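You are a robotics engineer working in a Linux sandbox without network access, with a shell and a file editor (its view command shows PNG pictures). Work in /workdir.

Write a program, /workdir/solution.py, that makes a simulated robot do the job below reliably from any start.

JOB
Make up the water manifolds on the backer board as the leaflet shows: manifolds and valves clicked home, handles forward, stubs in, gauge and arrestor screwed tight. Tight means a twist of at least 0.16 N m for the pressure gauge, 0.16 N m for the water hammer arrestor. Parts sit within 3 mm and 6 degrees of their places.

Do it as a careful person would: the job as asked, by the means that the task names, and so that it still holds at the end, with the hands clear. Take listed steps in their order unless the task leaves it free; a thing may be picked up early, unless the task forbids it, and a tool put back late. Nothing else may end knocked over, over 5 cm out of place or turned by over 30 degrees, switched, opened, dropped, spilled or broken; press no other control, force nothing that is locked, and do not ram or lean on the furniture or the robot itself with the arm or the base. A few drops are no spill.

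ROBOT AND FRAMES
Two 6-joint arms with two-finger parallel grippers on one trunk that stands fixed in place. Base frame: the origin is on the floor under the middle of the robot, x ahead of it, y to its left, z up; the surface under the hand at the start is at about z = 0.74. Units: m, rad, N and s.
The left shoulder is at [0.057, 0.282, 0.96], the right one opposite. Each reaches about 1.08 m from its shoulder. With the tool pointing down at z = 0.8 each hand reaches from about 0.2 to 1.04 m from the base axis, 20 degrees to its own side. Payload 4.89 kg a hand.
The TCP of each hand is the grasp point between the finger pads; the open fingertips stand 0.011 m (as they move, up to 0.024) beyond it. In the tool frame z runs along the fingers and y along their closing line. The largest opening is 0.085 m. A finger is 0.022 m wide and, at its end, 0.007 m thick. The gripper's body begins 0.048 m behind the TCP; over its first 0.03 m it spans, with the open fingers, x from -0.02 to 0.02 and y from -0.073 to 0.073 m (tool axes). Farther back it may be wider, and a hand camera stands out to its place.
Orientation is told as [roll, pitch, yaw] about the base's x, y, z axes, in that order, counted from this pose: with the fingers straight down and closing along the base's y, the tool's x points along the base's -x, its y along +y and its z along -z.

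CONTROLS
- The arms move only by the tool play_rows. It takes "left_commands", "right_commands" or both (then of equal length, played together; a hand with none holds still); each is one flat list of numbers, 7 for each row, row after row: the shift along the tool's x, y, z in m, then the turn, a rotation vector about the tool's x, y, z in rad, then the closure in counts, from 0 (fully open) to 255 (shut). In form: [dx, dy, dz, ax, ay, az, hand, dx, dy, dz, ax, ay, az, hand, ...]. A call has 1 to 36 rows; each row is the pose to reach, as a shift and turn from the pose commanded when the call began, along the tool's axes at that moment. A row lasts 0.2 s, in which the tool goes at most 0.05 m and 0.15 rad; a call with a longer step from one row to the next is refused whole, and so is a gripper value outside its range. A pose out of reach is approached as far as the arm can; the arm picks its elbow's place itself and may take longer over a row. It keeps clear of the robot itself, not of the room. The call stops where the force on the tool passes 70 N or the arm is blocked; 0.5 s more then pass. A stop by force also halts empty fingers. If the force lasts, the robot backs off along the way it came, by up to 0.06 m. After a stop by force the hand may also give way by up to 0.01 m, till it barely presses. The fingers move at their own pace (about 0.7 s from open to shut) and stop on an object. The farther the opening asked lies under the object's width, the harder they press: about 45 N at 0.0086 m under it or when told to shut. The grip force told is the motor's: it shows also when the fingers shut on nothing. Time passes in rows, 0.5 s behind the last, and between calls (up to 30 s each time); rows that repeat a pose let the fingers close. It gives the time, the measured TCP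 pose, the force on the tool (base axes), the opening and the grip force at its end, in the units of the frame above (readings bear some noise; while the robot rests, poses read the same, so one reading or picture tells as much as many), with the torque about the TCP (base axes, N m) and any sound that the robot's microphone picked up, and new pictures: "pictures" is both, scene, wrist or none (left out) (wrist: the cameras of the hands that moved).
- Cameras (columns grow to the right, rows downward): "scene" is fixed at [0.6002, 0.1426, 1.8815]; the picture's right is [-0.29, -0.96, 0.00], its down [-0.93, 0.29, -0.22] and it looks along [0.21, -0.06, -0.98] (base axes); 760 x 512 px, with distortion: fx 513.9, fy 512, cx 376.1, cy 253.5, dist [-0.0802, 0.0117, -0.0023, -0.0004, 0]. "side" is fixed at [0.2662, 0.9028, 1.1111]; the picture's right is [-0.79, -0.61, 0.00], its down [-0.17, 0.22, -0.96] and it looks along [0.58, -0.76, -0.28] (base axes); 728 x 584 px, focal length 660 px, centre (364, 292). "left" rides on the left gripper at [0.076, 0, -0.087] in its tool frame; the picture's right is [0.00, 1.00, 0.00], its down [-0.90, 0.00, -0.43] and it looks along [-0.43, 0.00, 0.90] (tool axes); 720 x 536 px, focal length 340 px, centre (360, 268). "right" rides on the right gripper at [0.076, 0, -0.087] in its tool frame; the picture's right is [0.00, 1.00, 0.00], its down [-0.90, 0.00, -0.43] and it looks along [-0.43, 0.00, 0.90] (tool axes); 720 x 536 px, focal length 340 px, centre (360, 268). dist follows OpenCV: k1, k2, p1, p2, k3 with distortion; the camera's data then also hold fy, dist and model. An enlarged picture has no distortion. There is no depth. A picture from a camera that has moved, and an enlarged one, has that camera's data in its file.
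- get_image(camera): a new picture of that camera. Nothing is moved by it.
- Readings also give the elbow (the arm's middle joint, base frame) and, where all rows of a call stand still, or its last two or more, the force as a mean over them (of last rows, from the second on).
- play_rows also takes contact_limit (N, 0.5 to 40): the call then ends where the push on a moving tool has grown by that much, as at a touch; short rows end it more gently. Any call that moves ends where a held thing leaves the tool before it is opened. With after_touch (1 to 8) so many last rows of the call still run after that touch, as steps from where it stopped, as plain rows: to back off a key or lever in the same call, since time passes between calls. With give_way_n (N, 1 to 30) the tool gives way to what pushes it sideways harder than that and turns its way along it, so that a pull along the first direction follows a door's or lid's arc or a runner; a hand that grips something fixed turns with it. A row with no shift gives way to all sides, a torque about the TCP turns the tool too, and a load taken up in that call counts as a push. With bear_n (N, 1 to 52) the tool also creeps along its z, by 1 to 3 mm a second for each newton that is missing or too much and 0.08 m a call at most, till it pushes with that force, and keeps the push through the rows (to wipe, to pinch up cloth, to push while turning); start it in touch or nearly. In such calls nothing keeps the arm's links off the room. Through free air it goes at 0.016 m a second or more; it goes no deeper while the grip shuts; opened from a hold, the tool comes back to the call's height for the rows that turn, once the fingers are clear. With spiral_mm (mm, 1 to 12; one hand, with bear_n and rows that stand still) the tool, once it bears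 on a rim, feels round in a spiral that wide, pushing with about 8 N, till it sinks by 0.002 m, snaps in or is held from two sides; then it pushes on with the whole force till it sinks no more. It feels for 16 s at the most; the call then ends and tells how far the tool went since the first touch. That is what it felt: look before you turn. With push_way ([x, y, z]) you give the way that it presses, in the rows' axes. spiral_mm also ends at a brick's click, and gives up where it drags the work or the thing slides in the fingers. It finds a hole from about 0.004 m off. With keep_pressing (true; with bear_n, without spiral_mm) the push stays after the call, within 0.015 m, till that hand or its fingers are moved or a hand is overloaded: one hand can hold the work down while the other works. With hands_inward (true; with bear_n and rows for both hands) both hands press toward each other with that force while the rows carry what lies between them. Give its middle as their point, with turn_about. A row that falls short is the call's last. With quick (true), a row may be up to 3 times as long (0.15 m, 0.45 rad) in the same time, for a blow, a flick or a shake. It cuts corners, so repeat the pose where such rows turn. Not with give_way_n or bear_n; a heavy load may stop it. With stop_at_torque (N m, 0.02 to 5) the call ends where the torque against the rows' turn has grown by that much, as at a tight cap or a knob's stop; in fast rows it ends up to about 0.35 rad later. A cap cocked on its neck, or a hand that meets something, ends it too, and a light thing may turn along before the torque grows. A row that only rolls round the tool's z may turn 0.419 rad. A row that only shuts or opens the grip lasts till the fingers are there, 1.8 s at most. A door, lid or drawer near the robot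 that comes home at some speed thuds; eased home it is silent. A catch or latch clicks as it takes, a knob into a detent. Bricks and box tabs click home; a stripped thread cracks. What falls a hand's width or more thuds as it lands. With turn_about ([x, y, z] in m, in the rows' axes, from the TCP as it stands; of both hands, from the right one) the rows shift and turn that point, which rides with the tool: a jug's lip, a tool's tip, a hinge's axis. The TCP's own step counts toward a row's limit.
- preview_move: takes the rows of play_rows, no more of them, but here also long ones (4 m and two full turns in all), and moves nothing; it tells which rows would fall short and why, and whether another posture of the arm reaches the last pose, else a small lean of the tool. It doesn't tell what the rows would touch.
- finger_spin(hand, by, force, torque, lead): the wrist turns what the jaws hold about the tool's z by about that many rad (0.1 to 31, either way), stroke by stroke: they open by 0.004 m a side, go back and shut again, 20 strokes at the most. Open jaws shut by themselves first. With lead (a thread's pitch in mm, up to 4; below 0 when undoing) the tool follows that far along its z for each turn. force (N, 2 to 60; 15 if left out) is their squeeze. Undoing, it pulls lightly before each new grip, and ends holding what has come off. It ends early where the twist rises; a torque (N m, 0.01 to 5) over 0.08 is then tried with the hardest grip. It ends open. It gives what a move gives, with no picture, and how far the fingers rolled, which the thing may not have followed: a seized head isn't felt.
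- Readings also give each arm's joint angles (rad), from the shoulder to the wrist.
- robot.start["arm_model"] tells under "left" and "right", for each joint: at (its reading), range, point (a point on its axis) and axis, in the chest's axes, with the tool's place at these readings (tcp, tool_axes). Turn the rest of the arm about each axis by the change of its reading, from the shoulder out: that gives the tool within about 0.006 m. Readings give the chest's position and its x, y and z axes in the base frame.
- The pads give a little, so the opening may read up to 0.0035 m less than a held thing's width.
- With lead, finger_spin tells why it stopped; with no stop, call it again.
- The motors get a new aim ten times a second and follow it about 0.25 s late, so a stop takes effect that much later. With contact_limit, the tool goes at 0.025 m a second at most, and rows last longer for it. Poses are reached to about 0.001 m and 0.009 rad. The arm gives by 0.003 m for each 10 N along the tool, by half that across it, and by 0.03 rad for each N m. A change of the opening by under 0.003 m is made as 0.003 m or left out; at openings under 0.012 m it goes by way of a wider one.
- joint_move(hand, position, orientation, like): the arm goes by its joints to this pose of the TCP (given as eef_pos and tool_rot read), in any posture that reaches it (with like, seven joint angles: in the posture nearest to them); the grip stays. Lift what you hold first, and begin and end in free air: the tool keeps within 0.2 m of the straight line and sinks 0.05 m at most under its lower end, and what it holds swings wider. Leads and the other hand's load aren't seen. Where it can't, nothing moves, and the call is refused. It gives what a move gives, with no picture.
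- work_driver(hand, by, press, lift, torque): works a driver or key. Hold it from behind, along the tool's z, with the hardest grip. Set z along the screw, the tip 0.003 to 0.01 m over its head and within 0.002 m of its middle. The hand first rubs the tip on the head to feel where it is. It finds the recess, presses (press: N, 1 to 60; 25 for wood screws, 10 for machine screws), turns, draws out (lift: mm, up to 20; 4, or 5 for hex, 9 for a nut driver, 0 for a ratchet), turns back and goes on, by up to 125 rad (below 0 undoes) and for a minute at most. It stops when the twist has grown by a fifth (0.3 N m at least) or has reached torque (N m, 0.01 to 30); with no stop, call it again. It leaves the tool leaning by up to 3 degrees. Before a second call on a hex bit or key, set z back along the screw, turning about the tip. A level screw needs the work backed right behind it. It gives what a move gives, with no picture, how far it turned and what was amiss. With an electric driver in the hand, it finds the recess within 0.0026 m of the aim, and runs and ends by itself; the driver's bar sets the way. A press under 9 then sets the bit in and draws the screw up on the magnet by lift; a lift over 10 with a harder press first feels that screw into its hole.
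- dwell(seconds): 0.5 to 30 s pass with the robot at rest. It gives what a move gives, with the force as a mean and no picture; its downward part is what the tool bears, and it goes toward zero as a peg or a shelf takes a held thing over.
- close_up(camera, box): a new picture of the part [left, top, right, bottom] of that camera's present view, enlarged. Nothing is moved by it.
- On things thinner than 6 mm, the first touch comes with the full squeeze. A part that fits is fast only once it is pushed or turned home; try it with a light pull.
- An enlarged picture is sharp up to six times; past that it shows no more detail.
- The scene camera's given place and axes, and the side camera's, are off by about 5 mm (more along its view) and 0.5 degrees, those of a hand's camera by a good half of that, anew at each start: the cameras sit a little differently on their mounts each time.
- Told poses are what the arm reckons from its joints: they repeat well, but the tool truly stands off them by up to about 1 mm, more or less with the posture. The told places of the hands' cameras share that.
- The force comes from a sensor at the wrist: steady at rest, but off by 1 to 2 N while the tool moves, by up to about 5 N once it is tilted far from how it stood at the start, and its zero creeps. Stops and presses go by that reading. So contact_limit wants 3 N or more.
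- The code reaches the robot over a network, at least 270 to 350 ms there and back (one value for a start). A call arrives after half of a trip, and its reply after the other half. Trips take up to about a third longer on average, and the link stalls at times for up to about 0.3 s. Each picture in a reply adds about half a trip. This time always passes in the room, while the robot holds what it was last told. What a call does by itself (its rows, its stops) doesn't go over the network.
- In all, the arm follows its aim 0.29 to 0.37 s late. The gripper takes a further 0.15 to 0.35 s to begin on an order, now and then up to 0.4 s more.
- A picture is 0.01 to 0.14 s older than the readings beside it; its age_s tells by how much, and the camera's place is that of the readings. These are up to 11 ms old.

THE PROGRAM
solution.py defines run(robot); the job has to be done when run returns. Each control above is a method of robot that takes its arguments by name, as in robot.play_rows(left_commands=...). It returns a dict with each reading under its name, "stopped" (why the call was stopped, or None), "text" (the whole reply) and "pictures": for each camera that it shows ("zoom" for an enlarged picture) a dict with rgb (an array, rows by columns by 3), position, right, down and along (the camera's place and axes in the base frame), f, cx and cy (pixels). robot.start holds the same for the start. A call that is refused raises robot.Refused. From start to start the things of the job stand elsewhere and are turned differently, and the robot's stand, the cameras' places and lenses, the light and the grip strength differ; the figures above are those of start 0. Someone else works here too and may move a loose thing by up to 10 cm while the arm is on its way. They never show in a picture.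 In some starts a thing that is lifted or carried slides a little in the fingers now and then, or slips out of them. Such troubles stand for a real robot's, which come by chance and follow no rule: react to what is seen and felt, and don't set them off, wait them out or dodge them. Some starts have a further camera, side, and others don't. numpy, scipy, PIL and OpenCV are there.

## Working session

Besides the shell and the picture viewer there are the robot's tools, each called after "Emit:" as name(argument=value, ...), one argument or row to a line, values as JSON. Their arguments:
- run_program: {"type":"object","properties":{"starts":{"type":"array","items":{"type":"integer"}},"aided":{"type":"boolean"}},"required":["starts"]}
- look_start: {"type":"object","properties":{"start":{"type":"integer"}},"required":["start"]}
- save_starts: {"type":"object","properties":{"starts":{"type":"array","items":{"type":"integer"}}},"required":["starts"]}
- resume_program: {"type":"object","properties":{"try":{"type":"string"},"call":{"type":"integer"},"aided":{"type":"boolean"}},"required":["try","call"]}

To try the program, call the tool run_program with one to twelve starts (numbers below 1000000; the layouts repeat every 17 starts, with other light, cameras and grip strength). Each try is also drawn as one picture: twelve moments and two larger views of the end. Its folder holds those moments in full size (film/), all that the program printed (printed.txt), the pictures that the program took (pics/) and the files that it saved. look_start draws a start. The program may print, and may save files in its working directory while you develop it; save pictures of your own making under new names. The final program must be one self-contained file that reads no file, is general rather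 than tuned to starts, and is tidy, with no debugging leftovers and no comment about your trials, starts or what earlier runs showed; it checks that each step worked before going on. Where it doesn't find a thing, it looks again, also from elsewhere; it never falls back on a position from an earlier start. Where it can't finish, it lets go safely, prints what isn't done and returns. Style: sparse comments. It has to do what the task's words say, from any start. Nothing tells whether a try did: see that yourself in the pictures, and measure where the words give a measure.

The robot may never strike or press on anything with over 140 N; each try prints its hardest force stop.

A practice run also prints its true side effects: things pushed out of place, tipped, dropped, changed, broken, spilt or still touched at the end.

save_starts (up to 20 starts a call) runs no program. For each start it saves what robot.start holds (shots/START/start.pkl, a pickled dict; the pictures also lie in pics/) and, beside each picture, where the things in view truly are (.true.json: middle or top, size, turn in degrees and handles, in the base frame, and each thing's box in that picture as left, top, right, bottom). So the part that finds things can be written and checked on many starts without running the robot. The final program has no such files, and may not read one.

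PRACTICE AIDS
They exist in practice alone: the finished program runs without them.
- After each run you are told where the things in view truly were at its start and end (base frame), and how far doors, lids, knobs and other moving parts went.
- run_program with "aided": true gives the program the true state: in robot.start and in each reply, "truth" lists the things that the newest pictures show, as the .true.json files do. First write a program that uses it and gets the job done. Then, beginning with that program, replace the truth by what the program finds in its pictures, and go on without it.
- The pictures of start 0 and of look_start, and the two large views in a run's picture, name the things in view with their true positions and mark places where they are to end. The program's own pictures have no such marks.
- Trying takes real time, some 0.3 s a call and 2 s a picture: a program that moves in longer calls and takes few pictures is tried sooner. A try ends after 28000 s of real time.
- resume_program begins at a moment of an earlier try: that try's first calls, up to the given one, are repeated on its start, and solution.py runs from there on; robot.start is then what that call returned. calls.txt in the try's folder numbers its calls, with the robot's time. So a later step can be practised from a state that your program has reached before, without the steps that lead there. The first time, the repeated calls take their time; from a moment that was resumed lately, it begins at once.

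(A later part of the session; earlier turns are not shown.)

```bash
cd /workdir && ls runs | tail -20 && wc -l src/* && cat tools/rep.sh && cat exp/dev.py && cat exp/full.py && cat mk
```

```text
015_start3
015_start5
016_start1
016_start10
016_start11
016_start14
016_start15
016_start16
016_start2
016_start4
016_start6
016_start7
016_start9
017_start5
018_start2
018_start9
019_start17
019_start20
019_start26
019_start29
   103 src/a_geom.py
   190 src/b_shapes.py
   284 src/c_vision.py
   160 src/d_arm.py
   226 src/e_things.py
    84 src/f_terrain.py
   348 src/g_bench.py
   199 src/h_plan.py
   122 src/i_hands.py
   251 src/j_job.py
  1967 total
#!/bin/sh
# rep.sh run : only the notable lines
for d in /workdir/runs/$1_*; do echo "== $d"; python - $d <<'P'
import sys,re
n=0
for l in open(sys.argv[1]+'/printed.txt'):
    l=l.rstrip(); w=l.split()
    if not w: continue
    if re.match(r'\d+ move',l): n+=1; last=l; continue
    if re.match(r'\d+ (host|over|grip|entered|stand|bear|spot|calibrate|in hand|sight|SEATED)',l):
        m=re.match(r'\d+ (host|in hand|sight|SEATED) [a-z ]+ ([\d.]+) \[([^\]]*)\] ?\[?([^\[\]]*)',l)
        if not m: continue
        d=max(abs(float(x)) for x in m[3].split()); a=max(abs(float(x)) for x in m[4].split())
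        if float(m[2])>.7 and d<(6 if m[1]=='sight' else 3) and a<(3 if m[1]=='SEATED' else 6): continue
    if 'heard: snap' in l and 'stopped' not in l or 'finger_spin' in l: continue
    print(l[:190])
print(n,'moves')
P
done


import pickle, traceback
np.set_printoptions(precision=2,suppress=True,linewidth=200)
_n=[0]
def _f(x):
    if isinstance(x,(float,np.floating)): return f'{x:.4g}'
    if isinstance(x,tuple): return '('+' '.join(_f(y) for y in x)+')'
    return str(x)
def log(*a,view=None,body=None,bodies=()):
    tag=''
    if view is not None:
        _n[0]+=1; tag=f'[{_n[0]}]'
        im=np.clip(view.levels[0],0,255).astype(np.uint8).copy()
        bl,view.blockers=view.blockers,view.blockers[:1]
        for shape,T in ([body] if body else [])+list(bodies):
            at=outline(shape,T,view,(),700)[0]
            for u,v in view.project(at).round().astype(int): cv2.circle(im,(int(u),int(v)),1,(0,255,0),-1)
        view.blockers=bl
        cv2.imwrite(f'v{_n[0]:03d}.jpg',im[...,::-1],[1,80])
    print(f'{_clock():.0f}',*[_f(x) for x in a],tag,flush=True)
_arms=[]
_init=Arm.__init__
def _i(s,*a): _init(s,*a); _arms.append(s)
Arm.__init__=_i
def _clock(): return max([a.reply.get('time_s',0) for a in _arms] or [0])

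class Counter:
    def __init__(s,r,n=0): s.r,s.n,s.start,s.Refused=r,n,r.start,r.Refused
    def __getattr__(s,k):
        f=getattr(s.r,k)
        def g(**kw):
            s.n+=1
            try: out=f(**kw)
            except s.Refused as e: print('REFUSED',k,str(e)[:200]); raise
            odd=[l[:150] for l in out['text'].split('\n') if l and not l.startswith(('left_','right_','chest','time_s','left j','right j','pictures','zoom','stops so far')) and 'as much as was asked' not in l] if k!='close_up' else []
            if odd: print('   >',k,odd,flush=True)
            return out
        return g
def _meta(p): return {k:(v.shape if k=='rgb' else v) for k,v in p.items()}
def _unmeta(p): return {k:(np.zeros(v,np.uint8) if k=='rgb' else v) for k,v in p.items()}
def checkpoint(b):
    s=dict(n=b.robot.n,pictures={k:_meta(p) for k,p in b.robot.start['pictures'].items()},
      arms=[{k:getattr(a,k) for k in('mount','opening','base')}|{'camera_places':[a.told_camera]} for a in b.arms],
      things=[{k:v for k,v in vars(t).items() if k not in('kind','shape','name','columns','host')} for t in(b.board,b.leaflet,b.block,*b.parts)],
      bench={k:v for k,v in vars(b).items() if k in('front','right','left','tints','scene_mount','top','done')})
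    pickle.dump(s,open(f'state{s["n"]:04d}.pkl','wb')); print('checkpoint',s['n'])
def restore(cls,robot):
    import base64,zlib
    s=pickle.loads(zlib.decompress(base64.b64decode(STATE)))
    r=Counter(robot,s['n']); r.start=dict(robot.start,pictures={k:_unmeta(p) for k,p in s['pictures'].items()})
    b=cls(r)
    for a,d in zip(b.arms,s['arms']): vars(a).update(d)
    for t,d in zip((b.board,b.leaflet,b.block,*b.parts),s['things']): vars(t).update(d)
    vars(b).update(s['bench']); return b
STATE=None


_run=run
def run(robot):
    try:
        _run(Counter(robot))
    except Exception:
        traceback.print_exc(file=__import__('sys').stdout)
    print(' '*2200+'.')
#!/bin/sh
# mk exp.py [state.pkl]
cd /workdir; cat src/[a-j]_*.py exp/dev.py "$1" > solution.py
[ -n "$2" ] && python -c "
import base64,zlib,sys
print('STATE=%r'%base64.b64encode(zlib.compress(open('$2','rb').read())))" >> solution.py
python -m py_compile solution.py
```

```bash
cd /workdir && tools/rep.sh 019 | cut -c1-220 | head -150
```

```text
== /workdir/runs/019_start17
6 survey [] [] [1]
174 press [0.42 0.26 0.27] [-0.77 -0.21  5.83]
176 press [0.72 0.46 0.27] [-1.07 -0.21  9.43]
178 press [0.92 0.46 0.27] [-3.07 -1.41 14.83]
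180 press [0.82 0.36 0.27] [-0.57  0.99 19.93]
181 press [0.82 0.56 0.17] [-1.97 -1.81 23.93]
183 press [0.92 0.46 0.17] [-5.57 -0.51 29.13]
185 press [ 0.52  0.26 -1.03] [-7.37 -3.51 32.13]
439 screwed 14.9 18.69 the twist at the wrist rose to the torque asked for
   > play_rows ['the left tool went since the first touch: [-0.0074, -0.0008, -0.0001]']
496 spiral [-7.83 -0.74  5.21] [-0.04  0.96  7.11]
598 screwed 18.2 18.62 the twist at the wrist rose to the torque asked for
603 SEATED pressure gauge 0.9482 [-8.12 -0.58 -0.1 ] [-0.01  0.06 -0.  ] [35]
608 SEATED pressure gauge 0.9338 [-8.33 -0.61  0.34] [ 0.03  0.19 -0.  ] [36]
669 host cold manifold 0.8043 [-3.68 -1.1   0.02] [ 0.02 -0.02  0.43] [42]
999 in hand hot valve 0.9159 [-1.23  0.46  1.34] [7.53 0.04 3.9 ] [77]
1040 host hot manifold 0.8629 [ 4.3   2.51 -0.02] [0.01 0.   1.49] [81]
1106 sight hot valve 0.9176 [ 0.25 -0.36  1.46] 14.49 [88]
   > play_rows ['the right tool went since the first touch: [-0.0013, -0.001, -0.0207]', 'stopped in row 3 (right hand): it sank and bears again, or is held from two sides; the commanded pos
1228 spiral [-0.9  -0.69  1.23] [-0.27  0.18  6.36]
Not done: pressure gauge
                                                                                                                                                                                              
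28 moves
== /workdir/runs/019_start20
6 survey [] [] [1]
136 press [ 0.21 -0.12  0.87] [-0.65  0.    6.18]
138 press [0.51 0.08 0.77] [-0.95  0.    9.68]
140 press [ 0.51 -0.02  0.77] [ 0.15  0.4  14.38]
142 press [0.61 0.08 0.67] [-0.95  0.2  19.68]
144 press [0.61 0.08 0.67] [-1.95 -0.3  23.18]
145 press [0.61 0.18 0.57] [-3.05 -0.7  28.68]
147 press [ 0.21  0.08 -0.43] [-6.55 -2.9  32.38]
445 screwed 14.1 18.48 the twist at the wrist rose to the torque asked for
624 screwed 18.65 18.71 the twist at the wrist rose to the torque asked for
940 host cold manifold 0.8893 [ 0.74  0.21 -3.45] [-0.26 -0.21  0.17] [73]
1064 in hand hot valve 0.8895 [-1.15  1.5   1.2 ] [ 7.61 -0.07  4.96] [85]
   > play_rows ['the left forearm leant on something, up to 31 N', 'heard: pop', 'hardest press of base, trunk or arm so far: 31 N']
   > play_rows ['the left forearm leant on something, up to 30 N', 'hardest press of base, trunk or arm so far: 31 N']
   > play_rows ['the left forearm leant on something, up to 29 N', 'hardest press of base, trunk or arm so far: 31 N']
   > play_rows ['the left forearm leant on something, up to 29 N', 'hardest press of base, trunk or arm so far: 31 N']
   > play_rows ['hardest press of base, trunk or arm so far: 31 N']
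   > play_rows ['hardest press of base, trunk or arm so far: 31 N']
   > play_rows ['hardest press of base, trunk or arm so far: 31 N']
   > play_rows ['hardest press of base, trunk or arm so far: 31 N']
   > play_rows ['hardest press of base, trunk or arm so far: 31 N']
   > play_rows ['hardest press of base, trunk or arm so far: 31 N']
   > play_rows ['hardest press of base, trunk or arm so far: 31 N']
   > play_rows ['hardest press of base, trunk or arm so far: 31 N']
   > play_rows ['hardest press of base, trunk or arm so far: 31 N']
   > play_rows ['hardest press of base, trunk or arm so far: 31 N']
   > play_rows ['hardest press of base, trunk or arm so far: 31 N']
   > play_rows ['hardest press of base, trunk or arm so far: 31 N']
   > play_rows ['hardest press of base, trunk or arm so far: 31 N']
   > play_rows ['hardest press of base, trunk or arm so far: 31 N']
   > play_rows ['hardest press of base, trunk or arm so far: 31 N']
   > play_rows ['hardest press of base, trunk or arm so far: 31 N']
   > play_rows ['hardest press of base, trunk or arm so far: 31 N']
   > play_rows ['hardest press of base, trunk or arm so far: 31 N']
   > play_rows ['hardest press of base, trunk or arm so far: 31 N']
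   > play_rows ['hardest press of base, trunk or arm so far: 31 N']
   > play_rows ['hardest press of base, trunk or arm so far: 31 N']
   > play_rows ['hardest press of base, trunk or arm so far: 31 N']
   > play_rows ['hardest press of base, trunk or arm so far: 31 N']
   > play_rows ['hardest press of base, trunk or arm so far: 31 N']
   > play_rows ['hardest press of base, trunk or arm so far: 31 N']
   > play_rows ['hardest press of base, trunk or arm so far: 31 N']
   > play_rows ['hardest press of base, trunk or arm so far: 31 N']
   > play_rows ['hardest press of base, trunk or arm so far: 31 N']
   > play_rows ['hardest press of base, trunk or arm so far: 31 N']
   > play_rows ['hardest press of base, trunk or arm so far: 31 N']
   > play_rows ['hardest press of base, trunk or arm so far: 31 N']
   > play_rows ['hardest press of base, trunk or arm so far: 31 N']
   > play_rows ['hardest press of base, trunk or arm so far: 31 N']
   > play_rows ['hardest press of base, trunk or arm so far: 31 N']
   > play_rows ['hardest press of base, trunk or arm so far: 31 N']
   > play_rows ['hardest press of base, trunk or arm so far: 31 N']
   > play_rows ['hardest press of base, trunk or arm so far: 31 N']
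   > play_rows ['hardest press of base, trunk or arm so far: 31 N']
   > play_rows ['hardest press of base, trunk or arm so far: 31 N']
   > play_rows ['hardest press of base, trunk or arm so far: 31 N']
   > play_rows ['hardest press of base, trunk or arm so far: 31 N']
   > play_rows ['hardest press of base, trunk or arm so far: 31 N']
   > play_rows ['hardest press of base, trunk or arm so far: 31 N']
   > play_rows ['hardest press of base, trunk or arm so far: 31 N']
   > play_rows ['hardest press of base, trunk or arm so far: 31 N']
   > play_rows ['hardest press of base, trunk or arm so far: 31 N']
   > play_rows ['hardest press of base, trunk or arm so far: 31 N']
   > play_rows ['hardest press of base, trunk or arm so far: 31 N']
   > play_rows ['hardest press of base, trunk or arm so far: 31 N']
   > play_rows ['hardest press of base, trunk or arm so far: 31 N']
   > play_rows ['hardest press of base, trunk or arm so far: 31 N']
   > play_rows ['hardest press of base, trunk or arm so far: 31 N']
   > play_rows ['hardest press of base, trunk or arm so far: 31 N']
   > play_rows ['hardest press of base, trunk or arm so far: 31 N']
   > play_rows ['hardest press of base, trunk or arm so far: 31 N']
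   > play_rows ['hardest press of base, trunk or arm so far: 31 N']
   > play_rows ['hardest press of base, trunk or arm so far: 31 N']
   > play_rows ['hardest press of base, trunk or arm so far: 31 N']
   > play_rows ['hardest press of base, trunk or arm so far: 31 N']
   > play_rows ['hardest press of base, trunk or arm so far: 31 N']
   > play_rows ['hardest press of base, trunk or arm so far: 31 N']
   > play_rows ['hardest press of base, trunk or arm so far: 31 N']
   > play_rows ['hardest press of base, trunk or arm so far: 31 N']
   > play_rows ['hardest press of base, trunk or arm so far: 31 N']
   > play_rows ['hardest press of base, trunk or arm so far: 31 N']
   > play_rows ['hardest press of base, trunk or arm so far: 31 N']
   > play_rows ['hardest press of base, trunk or arm so far: 31 N']
   > play_rows ['hardest press of base, trunk or arm so far: 31 N']
   > play_rows ['hardest press of base, trunk or arm so far: 31 N']
   > play_rows ['hardest press of base, trunk or arm so far: 31 N']
   > play_rows ['hardest press of base, trunk or arm so far: 31 N']
   > play_rows ['hardest press of base, trunk or arm so far: 31 N']
   > play_rows ['hardest press of base, trunk or arm so far: 31 N']
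   > play_rows ['hardest press of base, trunk or arm so far: 31 N']
   > play_rows ['hardest press of base, trunk or arm so far: 31 N']
   > play_rows ['hardest press of base, trunk or arm so far: 31 N']
   > play_rows ['hardest press of base, trunk or arm so far: 31 N']
   > play_rows ['hardest press of base, trunk or arm so far: 31 N']
   > play_rows ['hardest press of base, trunk or arm so far: 31 N']
Done.
                                                                                                                                                                                              
26 moves
== /workdir/runs/019_start26
7 survey [] [] [1]
197 in hand hot manifold 0.8749 [-0.14  0.02  5.16] [-0.05  0.15  0.23] [12]
392 screwed 14.76 18.55 the twist at the wrist rose to the torque asked for
403 sight pressure gauge 0.1777 [-50.04  -9.99  -4.64] 22.11 [26]
403  wide 0.8273 [ 45.86 -73.47   0.54] [27]
571 screwed 18.36 18.61 the twist at the wrist rose to the torque asked for
   > play_rows ['stopped in row 5 (left hand): the held thing left the tool; the commanded pose is now the measured one']
597 SETBACK the cold valve slipped out
601 survey ['cold valve'] [] [38]
713 SETBACK the cold valve sits badly in the hand
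738 survey [] [] [51]
821 in hand cold valve 0.6434 [ 0.81 -0.55  1.29] [-4.55  1.57  3.49] [59]
991 sight hot valve 0.8469 [ 0.81 -2.2   1.26] 14 [79]
1045 SEATED hot valve 0.9417 [0.47 0.59 4.85] [-0.54  0.27 -0.44] [85]
1048 SEATED hot valve 0.9409 [0.49 0.65 5.  ] [-0.58  0.25 -0.77] [86]
1061 press [0.36 0.21 3.97] [-0.97 -0.13  6.86]
1063 press [ 0.36 -0.09  3.97] [-1.37 -0.03 10.56]
1064 press [ 0.56 -0.09  3.97] [-3.27 -0.83 16.26]
1066 press [ 0.56 -0.19  4.07] [-1.97 -1.33 21.56]
1068 press [ 0.46 -0.19  4.07] [-1.67  0.27 24.76]
1070 press [ 0.46 -0.29  4.07] [-2.47  0.57 30.26]
1072 press [ 0.46 -0.09 -0.13] [-4.27 -0.13 26.66]
   > play_rows ['stopped in row 4 (left hand): the held thing left the tool; the commanded pose is now the measured one']
1129 SETBACK the hot valve slipped out
1133 survey ['hot valve'] [] [92]
1152 SETBACK no hot valve is found that the hands can take
```

```bash
cd /workdir && cat src/a_geom.py src/b_shapes.py src/d_arm.py
```

```text
"""Makes up the water supply board: manifolds, gauge and arrestor, valves, pipe stubs."""
import collections
import functools
import itertools

import cv2
import numpy as np
from scipy import ndimage
from scipy.spatial import ConvexHull
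from scipy.spatial.transform import Rotation

MM = 0.001
DEG = np.pi / 180
EX, EY, EZ = np.eye(3)
DOWN = np.diag([-1.0, 1.0, -1.0, 1.0])
inv = np.linalg.inv
norm = np.linalg.norm


class Setback(Exception):
    """A step did not work; it may be tried again."""


class Stuck(Setback):
    """A step cannot be done as things stand."""


class Blocked(Setback):
    """A hand cannot get to where it is wanted."""


class Lost(Setback):
    """A thing is not where it should be."""

    def __init__(self, thing, how='is not where it was'):
        super().__init__(f'the {thing.name} {how}')
        self.thing = thing


# ---------------------------------------------------------------- poses

def unit(v):
    v = np.asarray(v, float)
    return v / np.maximum(norm(v, axis=-1, keepdims=True), 1e-12)


def pose(axes, place):
    axes, place = np.asarray(axes, float), np.asarray(place, float)
    T = np.zeros(np.broadcast_shapes(axes.shape[:-2], place.shape[:-1]) + (4, 4))
    T[..., :3, :3], T[..., :3, 3], T[..., 3, 3] = axes, place, 1
    return T


def shift(v):
    return pose(np.eye(3), v)


def spin(vector):
    vector = np.asarray(vector, float)
    axes = Rotation.from_rotvec(vector.reshape(-1, 3)).as_matrix()
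    return pose(axes.reshape(vector.shape[:-1] + (3, 3)), np.zeros(3))


def turn(axis, angle):
    return spin(np.multiply.outer(angle, axis))


def rotvec(T):
    return Rotation.from_matrix(T[..., :3, :3]).as_rotvec()


def apply(T, points):
    points = np.asarray(points, float)
    if points.ndim == 1:
        return T[..., :3, :3] @ points + T[..., :3, 3]
    return points @ np.swapaxes(T[..., :3, :3], -1, -2) + T[..., None, :3, 3]


def about(point, T):
    return shift(point) @ T @ shift(-np.asarray(point))


def swing(a, b):
    """The shortest turn that takes direction a to direction b."""
    axis = np.cross(a, b)
    return spin(unit(axis) * np.arctan2(norm(axis), np.dot(a, b)))


def between(A, B, share):
    share = np.asarray(share, float)[..., None]
    T = A @ spin(share * rotvec(inv(A) @ B))
    T[..., :3, 3] = A[:3, 3] + share * (B[:3, 3] - A[:3, 3])
    return T


def gap(A, B):
    return norm(A[:3, 3] - B[:3, 3]), norm(rotvec(inv(A) @ B))


def lean(T):
    return np.arccos(np.clip(T[..., 2, 2], -1, 1))


# ---------------------------------------------------------------- shapes (sizes in mm)

WOOD, RED, BLUE, BRASS, COPPER, BLACK, WHITE, UNKNOWN = range(8)


def box(x, y, z, bevel=0.0):
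    corners = np.array(list(itertools.product(x, y, z)), float)
    inward = np.sign(corners.mean(0) - corners) * bevel
    return np.vstack([corners + inward * (1 - axis) for axis in np.eye(3)]) * MM


def lathe(*profile, sides=24, at=(0, 0, 0), axis=EZ):
    angle = np.arange(sides) * 2 * np.pi / sides
    rings = [np.c_[r * np.cos(angle), r * np.sin(angle), np.full(sides, z)] for r, z in profile]
    return (apply(swing(EZ, axis), np.vstack(rings)) + at) * MM


BEARINGS = unit(np.array([way for way in itertools.product(range(-2, 3), repeat=3) if 2 in np.abs(way)]))


class Shape:
    """A union of convex solids, with sample points on its faces and edges."""

    def __init__(self, solids, spacing=3):
        self.stuff = np.array([stuff for _, stuff in solids])
        self.planes, self.balls, corners, edges, faces = [], [], [], [], []
        for k, (points, _) in enumerate(solids):
            hull = ConvexHull(points)
            middle = (points.min(0) + points.max(0)) / 2
            self.planes.append(np.unique(hull.equations.round(7), axis=0))
            self.balls.append((middle, norm(points - middle, axis=1).max()))
            corners.append(points[hull.vertices])
            edges += [(*row, k) for row in self.sample_edges(hull, spacing * MM)]
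            faces += [(*row, k) for row in self.sample_faces(hull, spacing * MM)]
        self.solids, self.corners = corners, np.vstack(corners)
        self.middle = (self.corners.min(0) + self.corners.max(0)) / 2
        self.radius = norm(self.corners - self.middle, axis=1).max()
        self.edge_at, self.edge_way, self.edge_sides, self.edge_solid = map(np.array, zip(*edges))
        at, normal, solid = map(np.array, zip(*faces))
        bare = np.random.default_rng(0).permutation(np.flatnonzero(self.distance(at + 0.03 * MM * normal) > 0))
        self.skin, self.skin_normal, self.skin_solid = at[bare], normal[bare], solid[bare]
        self.skin_stuff = self.stuff[self.skin_solid]

    @staticmethod
    def sample_edges(hull, spacing):
        normals = hull.equations[:, :3]
        for i, k in np.argwhere(hull.neighbors > np.arange(len(normals))[:, None]):
            j = hull.neighbors[i, k]
            if normals[i] @ normals[j] < 0.9999:
                a, b = hull.points[np.delete(hull.simplices[i], k)]
                count = int(norm(b - a) / spacing + 0.65)
                for n in range(count):
                    yield a + (b - a) * (n + 0.5) / count, unit(b - a), normals[[i, j]]

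    @staticmethod
    def sample_faces(hull, spacing):
        a, b, c = hull.points[hull.simplices].transpose(1, 0, 2)
        area = np.cumsum(norm(np.cross(b - a, c - a), axis=1)) / 2
        n = np.arange(int(area[-1] / spacing ** 2) + 1) + 0.5
        face = np.searchsorted(area, n / len(n) * area[-1])
        u, v = np.sqrt(n * 0.75488 % 1)[:, None], (n * 0.56984 % 1)[:, None]
        return zip(a[face] * (1 - u) + u * (b[face] * (1 - v) + c[face] * v), hull.equations[face, :3])

    def probes(self):
        """Skin points, 100 for each stuff, and whether the shape leaves them bare towards each bearing."""
        stuffs = [stuff for stuff in np.unique(self.skin_stuff) if stuff != UNKNOWN]
        index = np.array([np.resize(np.flatnonzero(self.skin_stuff == stuff), 100) for stuff in stuffs])
        bare = [self.shows(self.middle + way, self.skin[index.ravel()]) for way in BEARINGS]
        return index, np.reshape(bare, (-1, *index.shape))

    def shows(self, eye, points):
        """Whether the way from the eye to each point is free of this shape."""
        return self.cast(eye, unit(points - eye))[0] > norm(points - eye, axis=1) - 0.5 * MM

    def distance(self, points):
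        return np.min([(points @ p[:, :3].T + p[:, 3]).max(-1) for p in self.planes], axis=0)

    def cast(self, origin, rays):
        """Distance to the first solid along each unit ray, and which solid it is."""
        depth, which = np.full(len(rays), np.inf), np.full(len(rays), -1)
        for k, (planes, (middle, radius)) in enumerate(zip(self.planes, self.balls)):
            to = middle - origin
            near = np.flatnonzero(to @ to - (rays @ to) ** 2 < radius ** 2)
            if len(near):
                slope = rays[near] @ planes[:, :3].T + 1e-12
                t = -(planes[:, :3] @ origin + planes[:, 3]) / slope
                enter, leave = np.where(slope < 0, t, -np.inf).max(1), np.where(slope > 0, t, np.inf).min(1)
                hit = (enter < leave) & (enter > 0) & (enter < depth[near])
                depth[near[hit]], which[near[hit]] = enter[hit], k
        return depth, which


ROW = {BLUE: 50, RED: -50}
LENGTH = {BLUE: 310, RED: 200}
OUTLETS = {BLUE: (40, 95, 150, 205), RED: (40, 95)}
LEAFLET_LEAN = turn(EX, 62 * DEG)
LEAFLET_INK = ((38, 165, 15, 78), (-145, -65, 25, 55), (-170, -110, 105, 140), (40, 95, 105, 140),
               (-75, -25, 108, 130), (-180, -115, 212, 235), (-85, -20, 220, 240), (-190, 110, 283, 300))
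LEAFLET_BLANK = ((-205, -160, 10, 90), (-42, 28, 10, 80), (173, 205, 10, 180), (104, 200, 100, 180),
                 (5, 30, 130, 165), (-75, 30, 72, 84), (120, 200, 280, 302))
INLET_END, CLIP_FLOOR, BOSS_TOP, OUTLET_TOP, STUD_TOP = -155, 26, 34, 56, 46.3


def board_shape():
    solids = [(box((-190, 190), (-95, 95), (0, 18)), WOOD)]
    for colour, y in ROW.items():
        start, end = INLET_END, INLET_END + LENGTH[colour]
        solids.append((box((start + 30, end - 30), (y - 9, y + 9), (17, 18.1)), colour))
        for x, out in ((start, -1), (end, 1)):
            solids.append((box((x - 20 * out, x + 5 * out), (y - 30, y + 30), (17, 26), 0.6), BLACK))
            solids.append((box((x + out, x + 5 * out), (y - 18, y + 18), (25, 32), 0.6), BLACK))
            for s in (-1, 1):
                solids.append((box((x - 19 * out, x - 3 * out), (y + 15.5 * s, y + 19 * s), (25, 40)), BLACK))
    return Shape(solids, 6)


def manifold_shape(colour):
    """x runs from the body's inlet end, z from its underside."""
    length = LENGTH[colour]
    solids = [(box((0, length), (-13, 13), (0, 26), 1.6), BRASS),
              (box((length - 80, length - 51), (-13.1, 13.1), (4, 26.1)), colour),
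              (lathe((8, -1), (8, 20.6), (6.6, 22), at=(0, 0, 13), axis=-EX), COPPER),
              (lathe((5.7, 33), (5.7, 44.8), (4.7, STUD_TOP), at=(length - 30, 0, 0)), BRASS)]
    for x in OUTLETS[colour]:
        solids.append((lathe((8, 33), (8, 54.6), (6.6, OUTLET_TOP), at=(x, 0, 0)), COPPER))
    for x in (*OUTLETS[colour], length - 30):
        boss = lathe((11.6, 25), (11.6, BOSS_TOP - 1), (10.6, BOSS_TOP), sides=6)
        solids.append((boss[:, [1, 0, 2]] + x * MM * EX, BRASS))
    return Shape(solids, 4)


def valve_shape(colour):
    """The handle is on the side of -y. Both ends look alike, but only the lower one clicks on."""
    solids = [(lathe((12.5, -11.5), (12.5, 11.5)), BRASS),
              (lathe((5, 10), (5, 22), axis=-EY), BRASS),
              (box((-17, 17), (-28.5, -21), (-5.7, 5.7), 3), colour)]
    for s in (-1, 1):
        solids.append((lathe((13.5, 11 * s), (13.5, 32 * s)), colour))
        solids.append((lathe((8.3, 31 * s), (8.3, 32.05 * s)), UNKNOWN))
    return Shape(solids)


def stub_shape(colour, foot=-45):
    return Shape([(lathe((8, foot), (8, 45)), colour), (lathe((5.8, foot - 0.05), (5.8, 45.05)), colour)])


def gauge_shape():
    return Shape([(lathe((12.1, 0), (12.1, 14), sides=6), BRASS),
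                  (lathe((7, 13), (7, 23)), BRASS),
                  (lathe((20.4, 22), (21.6, 23.2), (21.6, 40.6), (20.4, 41.8)), BLACK),
                  (lathe((19.2, 41), (19.2, 42)), WHITE)])


def arrestor_shape():
    return Shape([(lathe((12.15, 0), (12.15, 14.2), sides=6), BRASS),
                  (lathe((10.2, 14.2), (14.15, 24.8), (14.15, 76.2), (10, 84.3)), COPPER)])


def leaflet_shape():
    """The sheet with the prop behind it; y points away from the reader."""
    sheet = apply(LEAFLET_LEAN, box((-212, 212), (0, 310), (-3, 0)))
    return Shape([(np.vstack([sheet, sheet * [1, 1, 0]]), UNKNOWN)], 15)


def fingertip(width):
    """How far the fingertips stand beyond the TCP at this opening."""
    return np.sqrt(0.05715 ** 2 - (width / 2 - 0.005) ** 2) - 0.0327


@functools.cache
def gripper_shape(width):
    tip, half = fingertip(width * MM) / MM, width / 2
    knuckle = (54 + 0.1 * width, -63 - 0.27 * width)
    solids = [box((-20, 20), (-42, 42), (-100, -60)), box((-20, 20), (-22, 22), (-62, -48)),
              lathe((38, -190), (38, -98), sides=12), box((-56, -28), (-18, 18), (-120, -81)),
              box((62, 96), (-18, 18), (-116, -80)), box((36, 64), (-8, 8), (-124, -100))]
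    for s in (-1, 1):
        def block(x, y0, y1, z0, z1):
            return box((-x, x), (s * y0, s * y1), (z0, z1))
        heel = block(14, half + 19, half + 32, tip - 57, tip - 44)
        hinge = block(19.5, half + 1, half + 14, tip - 51, tip - 38)
        solids += [np.vstack([block(8.5, half, half + 7, tip - 1, tip), block(11, half, half + 7, tip - 38, tip - 2.5),
                              block(8, half, half + 13.5, tip - 38, tip - 6)]),
                   np.vstack([hinge, heel]),
                   np.vstack([hinge, block(19.5, 6, 20, -84, -70)]),
                   np.vstack([heel, block(14, knuckle[0] - 6, knuckle[0] + 11, knuckle[1] - 6, knuckle[1] + 6)])]
    return Shape([(points, BLACK) for points in solids], 4)


# ---------------------------------------------------------------- one arm

JOINT_LOW = np.array([-1.6, -1.2, 0.2, -0.9, 0.4, -2.88])
JOINT_HIGH = np.array([0.98, 1.8, 2.5, 4.4, np.pi - 0.4, 2.88])
FULL_WIDTH = 0.085
SHUT = 0.0


def paced(path, pace=1.0):
    """Row poses along a fine path, easing in and out."""
    moves = inv(path[:-1]) @ path[1:]
    load = np.maximum(norm(moves[:, :3, 3], axis=1) / 0.046, norm(rotvec(moves), axis=1) / 0.138) / pace
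    along = np.r_[0, np.cumsum(load + 1e-9)]
    for count in itertools.count(1):
        k = np.arange(count)
        speed = np.minimum(np.minimum(0.45 * (k + 1), 0.3 * (count - k)), 1)
        if speed.sum() >= along[-1]:
            break
    place = np.interp(np.cumsum(speed) / speed.sum() * along[-1], along, np.arange(len(path)))
    index = np.minimum(place.astype(int), len(path) - 2)
    return [between(path[i], path[i + 1], p - i) for i, p in zip(index, place)]


class Arm:
    def __init__(self, robot, name):
        self.robot, self.name, self.side = robot, name, 1 if name == 'left' else -1
        model = robot.start['arm_model'][name]
        points, axes = np.array(model['point']), np.array(model['axis'])
        self.base = points[0] + np.round(robot.start['chest position'], 3)
        self.upper, self.fore = (norm(np.cross(points[b] - points[a], axes[1])) for a, b in ((1, 3), (3, 4)))
        self.offset, self.wrist = abs((points[5] - points[0]) @ axes[1]), abs((points[6] - points[5]) @ axes[5])
        self.hand = abs((model['tcp'] - points[5]) @ axes[6])
        self.home = shift([0.33, self.side * 0.3, 1.11]) @ DOWN
        self.heard = ''
        self.note(robot.start)
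        self.opening = FULL_WIDTH
        self.picture = robot.start['pictures'][name]
        self.camera_places = [inv(self.tool) @ camera_pose(self.picture)]
        self.mount = np.eye(4)
        self.held, self.in_hand = None, None

    def note(self, reply):
        self.reply = reply
        self.heard += str(reply.get('heard', ''))
        axes = Rotation.from_euler('xyz', reply[self.name + '_tool_rot']).as_matrix()
        self.tool = pose(axes, reply[self.name + '_eef_pos']) @ DOWN
        self.width = reply[self.name + '_width']
        self.force = np.array(reply.get(self.name + '_mean force', reply[self.name + '_wrist_force']))

    @property
    def told_camera(self):
        places = np.array(self.camera_places)
        return pose(Rotation.from_matrix(places[:, :3, :3]).mean().as_matrix(), places[:, :3, 3].mean(0))

    @property
    def camera(self):
        """The hand camera's place in the tool frame."""
        return self.told_camera @ self.mount

    def joints(self, T):
        """Joint angles for tool poses in the working posture, and whether they are within reach."""
        centre = T[..., :3, 3] - self.hand * T[..., :3, 2] - self.base
        out = np.maximum(np.hypot(centre[..., 0], centre[..., 1]), 2 * self.offset)
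        heading = np.arctan2(centre[..., 1], centre[..., 0]) + self.side * np.arcsin(self.offset / out)
        local = turn(EZ, -heading) @ T
        pitch = np.arctan2(-local[..., 0, 2], -local[..., 2, 2])
        roll = np.arcsin(np.clip(local[..., 1, 2], -1, 1))
        r = np.sqrt(out ** 2 - self.offset ** 2) - self.wrist * np.cos(pitch)
        h = centre[..., 2] + self.wrist * np.sin(pitch)
        bend = np.clip((r * r + h * h - self.upper ** 2 - self.fore ** 2) / (2 * self.upper * self.fore), -1, 1)
        elbow = np.arccos(bend)
        lift = np.arctan2(r, h) - np.arctan2(self.fore * np.sin(elbow), self.upper + self.fore * bend)
        rest = turn(EX, -roll) @ turn(EY, -pitch) @ local @ DOWN
        q = np.stack([-self.side * heading, lift, elbow, lift + elbow - pitch, np.pi / 2 + self.side * roll,
                      self.side * np.arctan2(rest[..., 1, 0], rest[..., 0, 0])], axis=-1)
        return q, ((q > JOINT_LOW) & (q < JOINT_HIGH)).all(-1)

    def links(self, q):
        """The tool's pose and the middles of the elbow and the three wrist joints."""
        q = np.moveaxis(q, -1, 0)
        upper = shift(self.base) @ turn(EZ, -self.side * q[0]) @ turn(EY, q[1])
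        elbow = upper @ shift(self.upper * EZ) @ turn(EY, q[2])
        first = elbow @ shift(self.fore * EZ) @ turn(EY, -q[3])
        second = first @ shift(-self.side * self.offset * EY)
        third = second @ shift(self.wrist * EX) @ turn(EX, self.side * (q[4] - np.pi / 2))
        tool = third @ turn(EZ, self.side * q[5]) @ DOWN @ shift(self.hand * EZ)
        return tool, [joint[..., :3, 3] for joint in (elbow, first, second, third)]

    def leaned(self, T, angle):
        """Tool poses leaned about the TCP so that the wrist comes nearer."""
        outward = unit((T[..., :3, 3] - self.base) * [1, 1, 0])
        return pose((spin(np.cross(outward, EZ) * angle) @ T)[..., :3, :3], T[..., :3, 3])

    def within_reach(self, T):
        poses = self.leaned(T, np.arange(0, 13, 2)[:, None] * DEG)
        return poses[self.joints(poses)[1].argmax()]

    def path(self, start, end, straight):
        """Tool poses from start to end, turning as the joints would."""
        a, b = self.joints(np.array([start, end]))[0]
        count = int(abs(b - a).sum() / 0.03) + 2
        tools = self.links(np.linspace(a, b, count))[0]
        if straight:
            tools[:, :3, 3] = np.linspace(start[:3, 3], end[:3, 3], count)
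        tools[0], tools[-1] = start, end
        return tools

    def call(self, control, **arguments):
        """Runs one control; gives the reason for a stop, if any."""
        try:
            self.note(control(**arguments))
        except self.robot.Refused as refusal:
            raise Setback(f'a move was refused: {refusal}')
        return self.reply['stopped']

    def play(self, poses, opening=None, **options):
        if opening is not None:
            self.opening = opening
        closure = int(np.clip(round(255 * (1 - self.opening / FULL_WIDTH)), 0, 255))
        start = self.tool
        for k in range(0, len(poses), 36):
            steps = inv(start) @ np.array(poses[k:k + 36])
            rows = np.c_[steps[:, :3, 3], rotvec(steps), np.full(len(steps), closure)]
            stopped = self.call(self.robot.play_rows, **{self.name + '_commands': rows.ravel().tolist()}, **options)
            if self.held and 'left the tool' in str(stopped):
                self.call(self.robot.play_rows, **{self.name + '_commands': [0, 0, 0, 0, 0, 0, closure] * 5})
            if self.held and self.width < 5 * MM:
                part, self.held = self.held, None
                part.left_at(self.tool @ self.in_hand)
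                raise Lost(part, 'slipped out')
            if stopped:
                return stopped
            start = start @ steps[-1]

    def glide(self, goal, pace=1.0, **options):
        goal = self.within_reach(goal)
        return self.play(paced(between(self.tool, goal, np.linspace(0, 1, 9)), pace) + [goal], **options)

    def creep(self, offset, limit=4):
        """Moves slowly until it touches something."""
        count = int(norm(offset) / (1.3 * MM)) + 1
        return self.play(shift(np.outer(np.arange(1, count + 1) / count, offset)) @ self.tool, contact_limit=limit)

    def bear(self, force, rows=10, **options):
        way = -self.tool[2, :3]
        self.play([self.tool] * rows, bear_n=force, push_way=way.tolist(), **options)

    def unload(self, idle):
        """Takes back the push that the arm still has on the work."""
        for _ in range(4):
            push, along = self.force - idle, self.tool[:3, 2]
            if norm(push) < 4.5:
                break
            self.play([shift(0.16 * MM * (push + (push @ along) * along)) @ self.tool] * 2)

    def grip(self, opening):
        self.play([self.tool], opening)
        self.play([self.tool])
```

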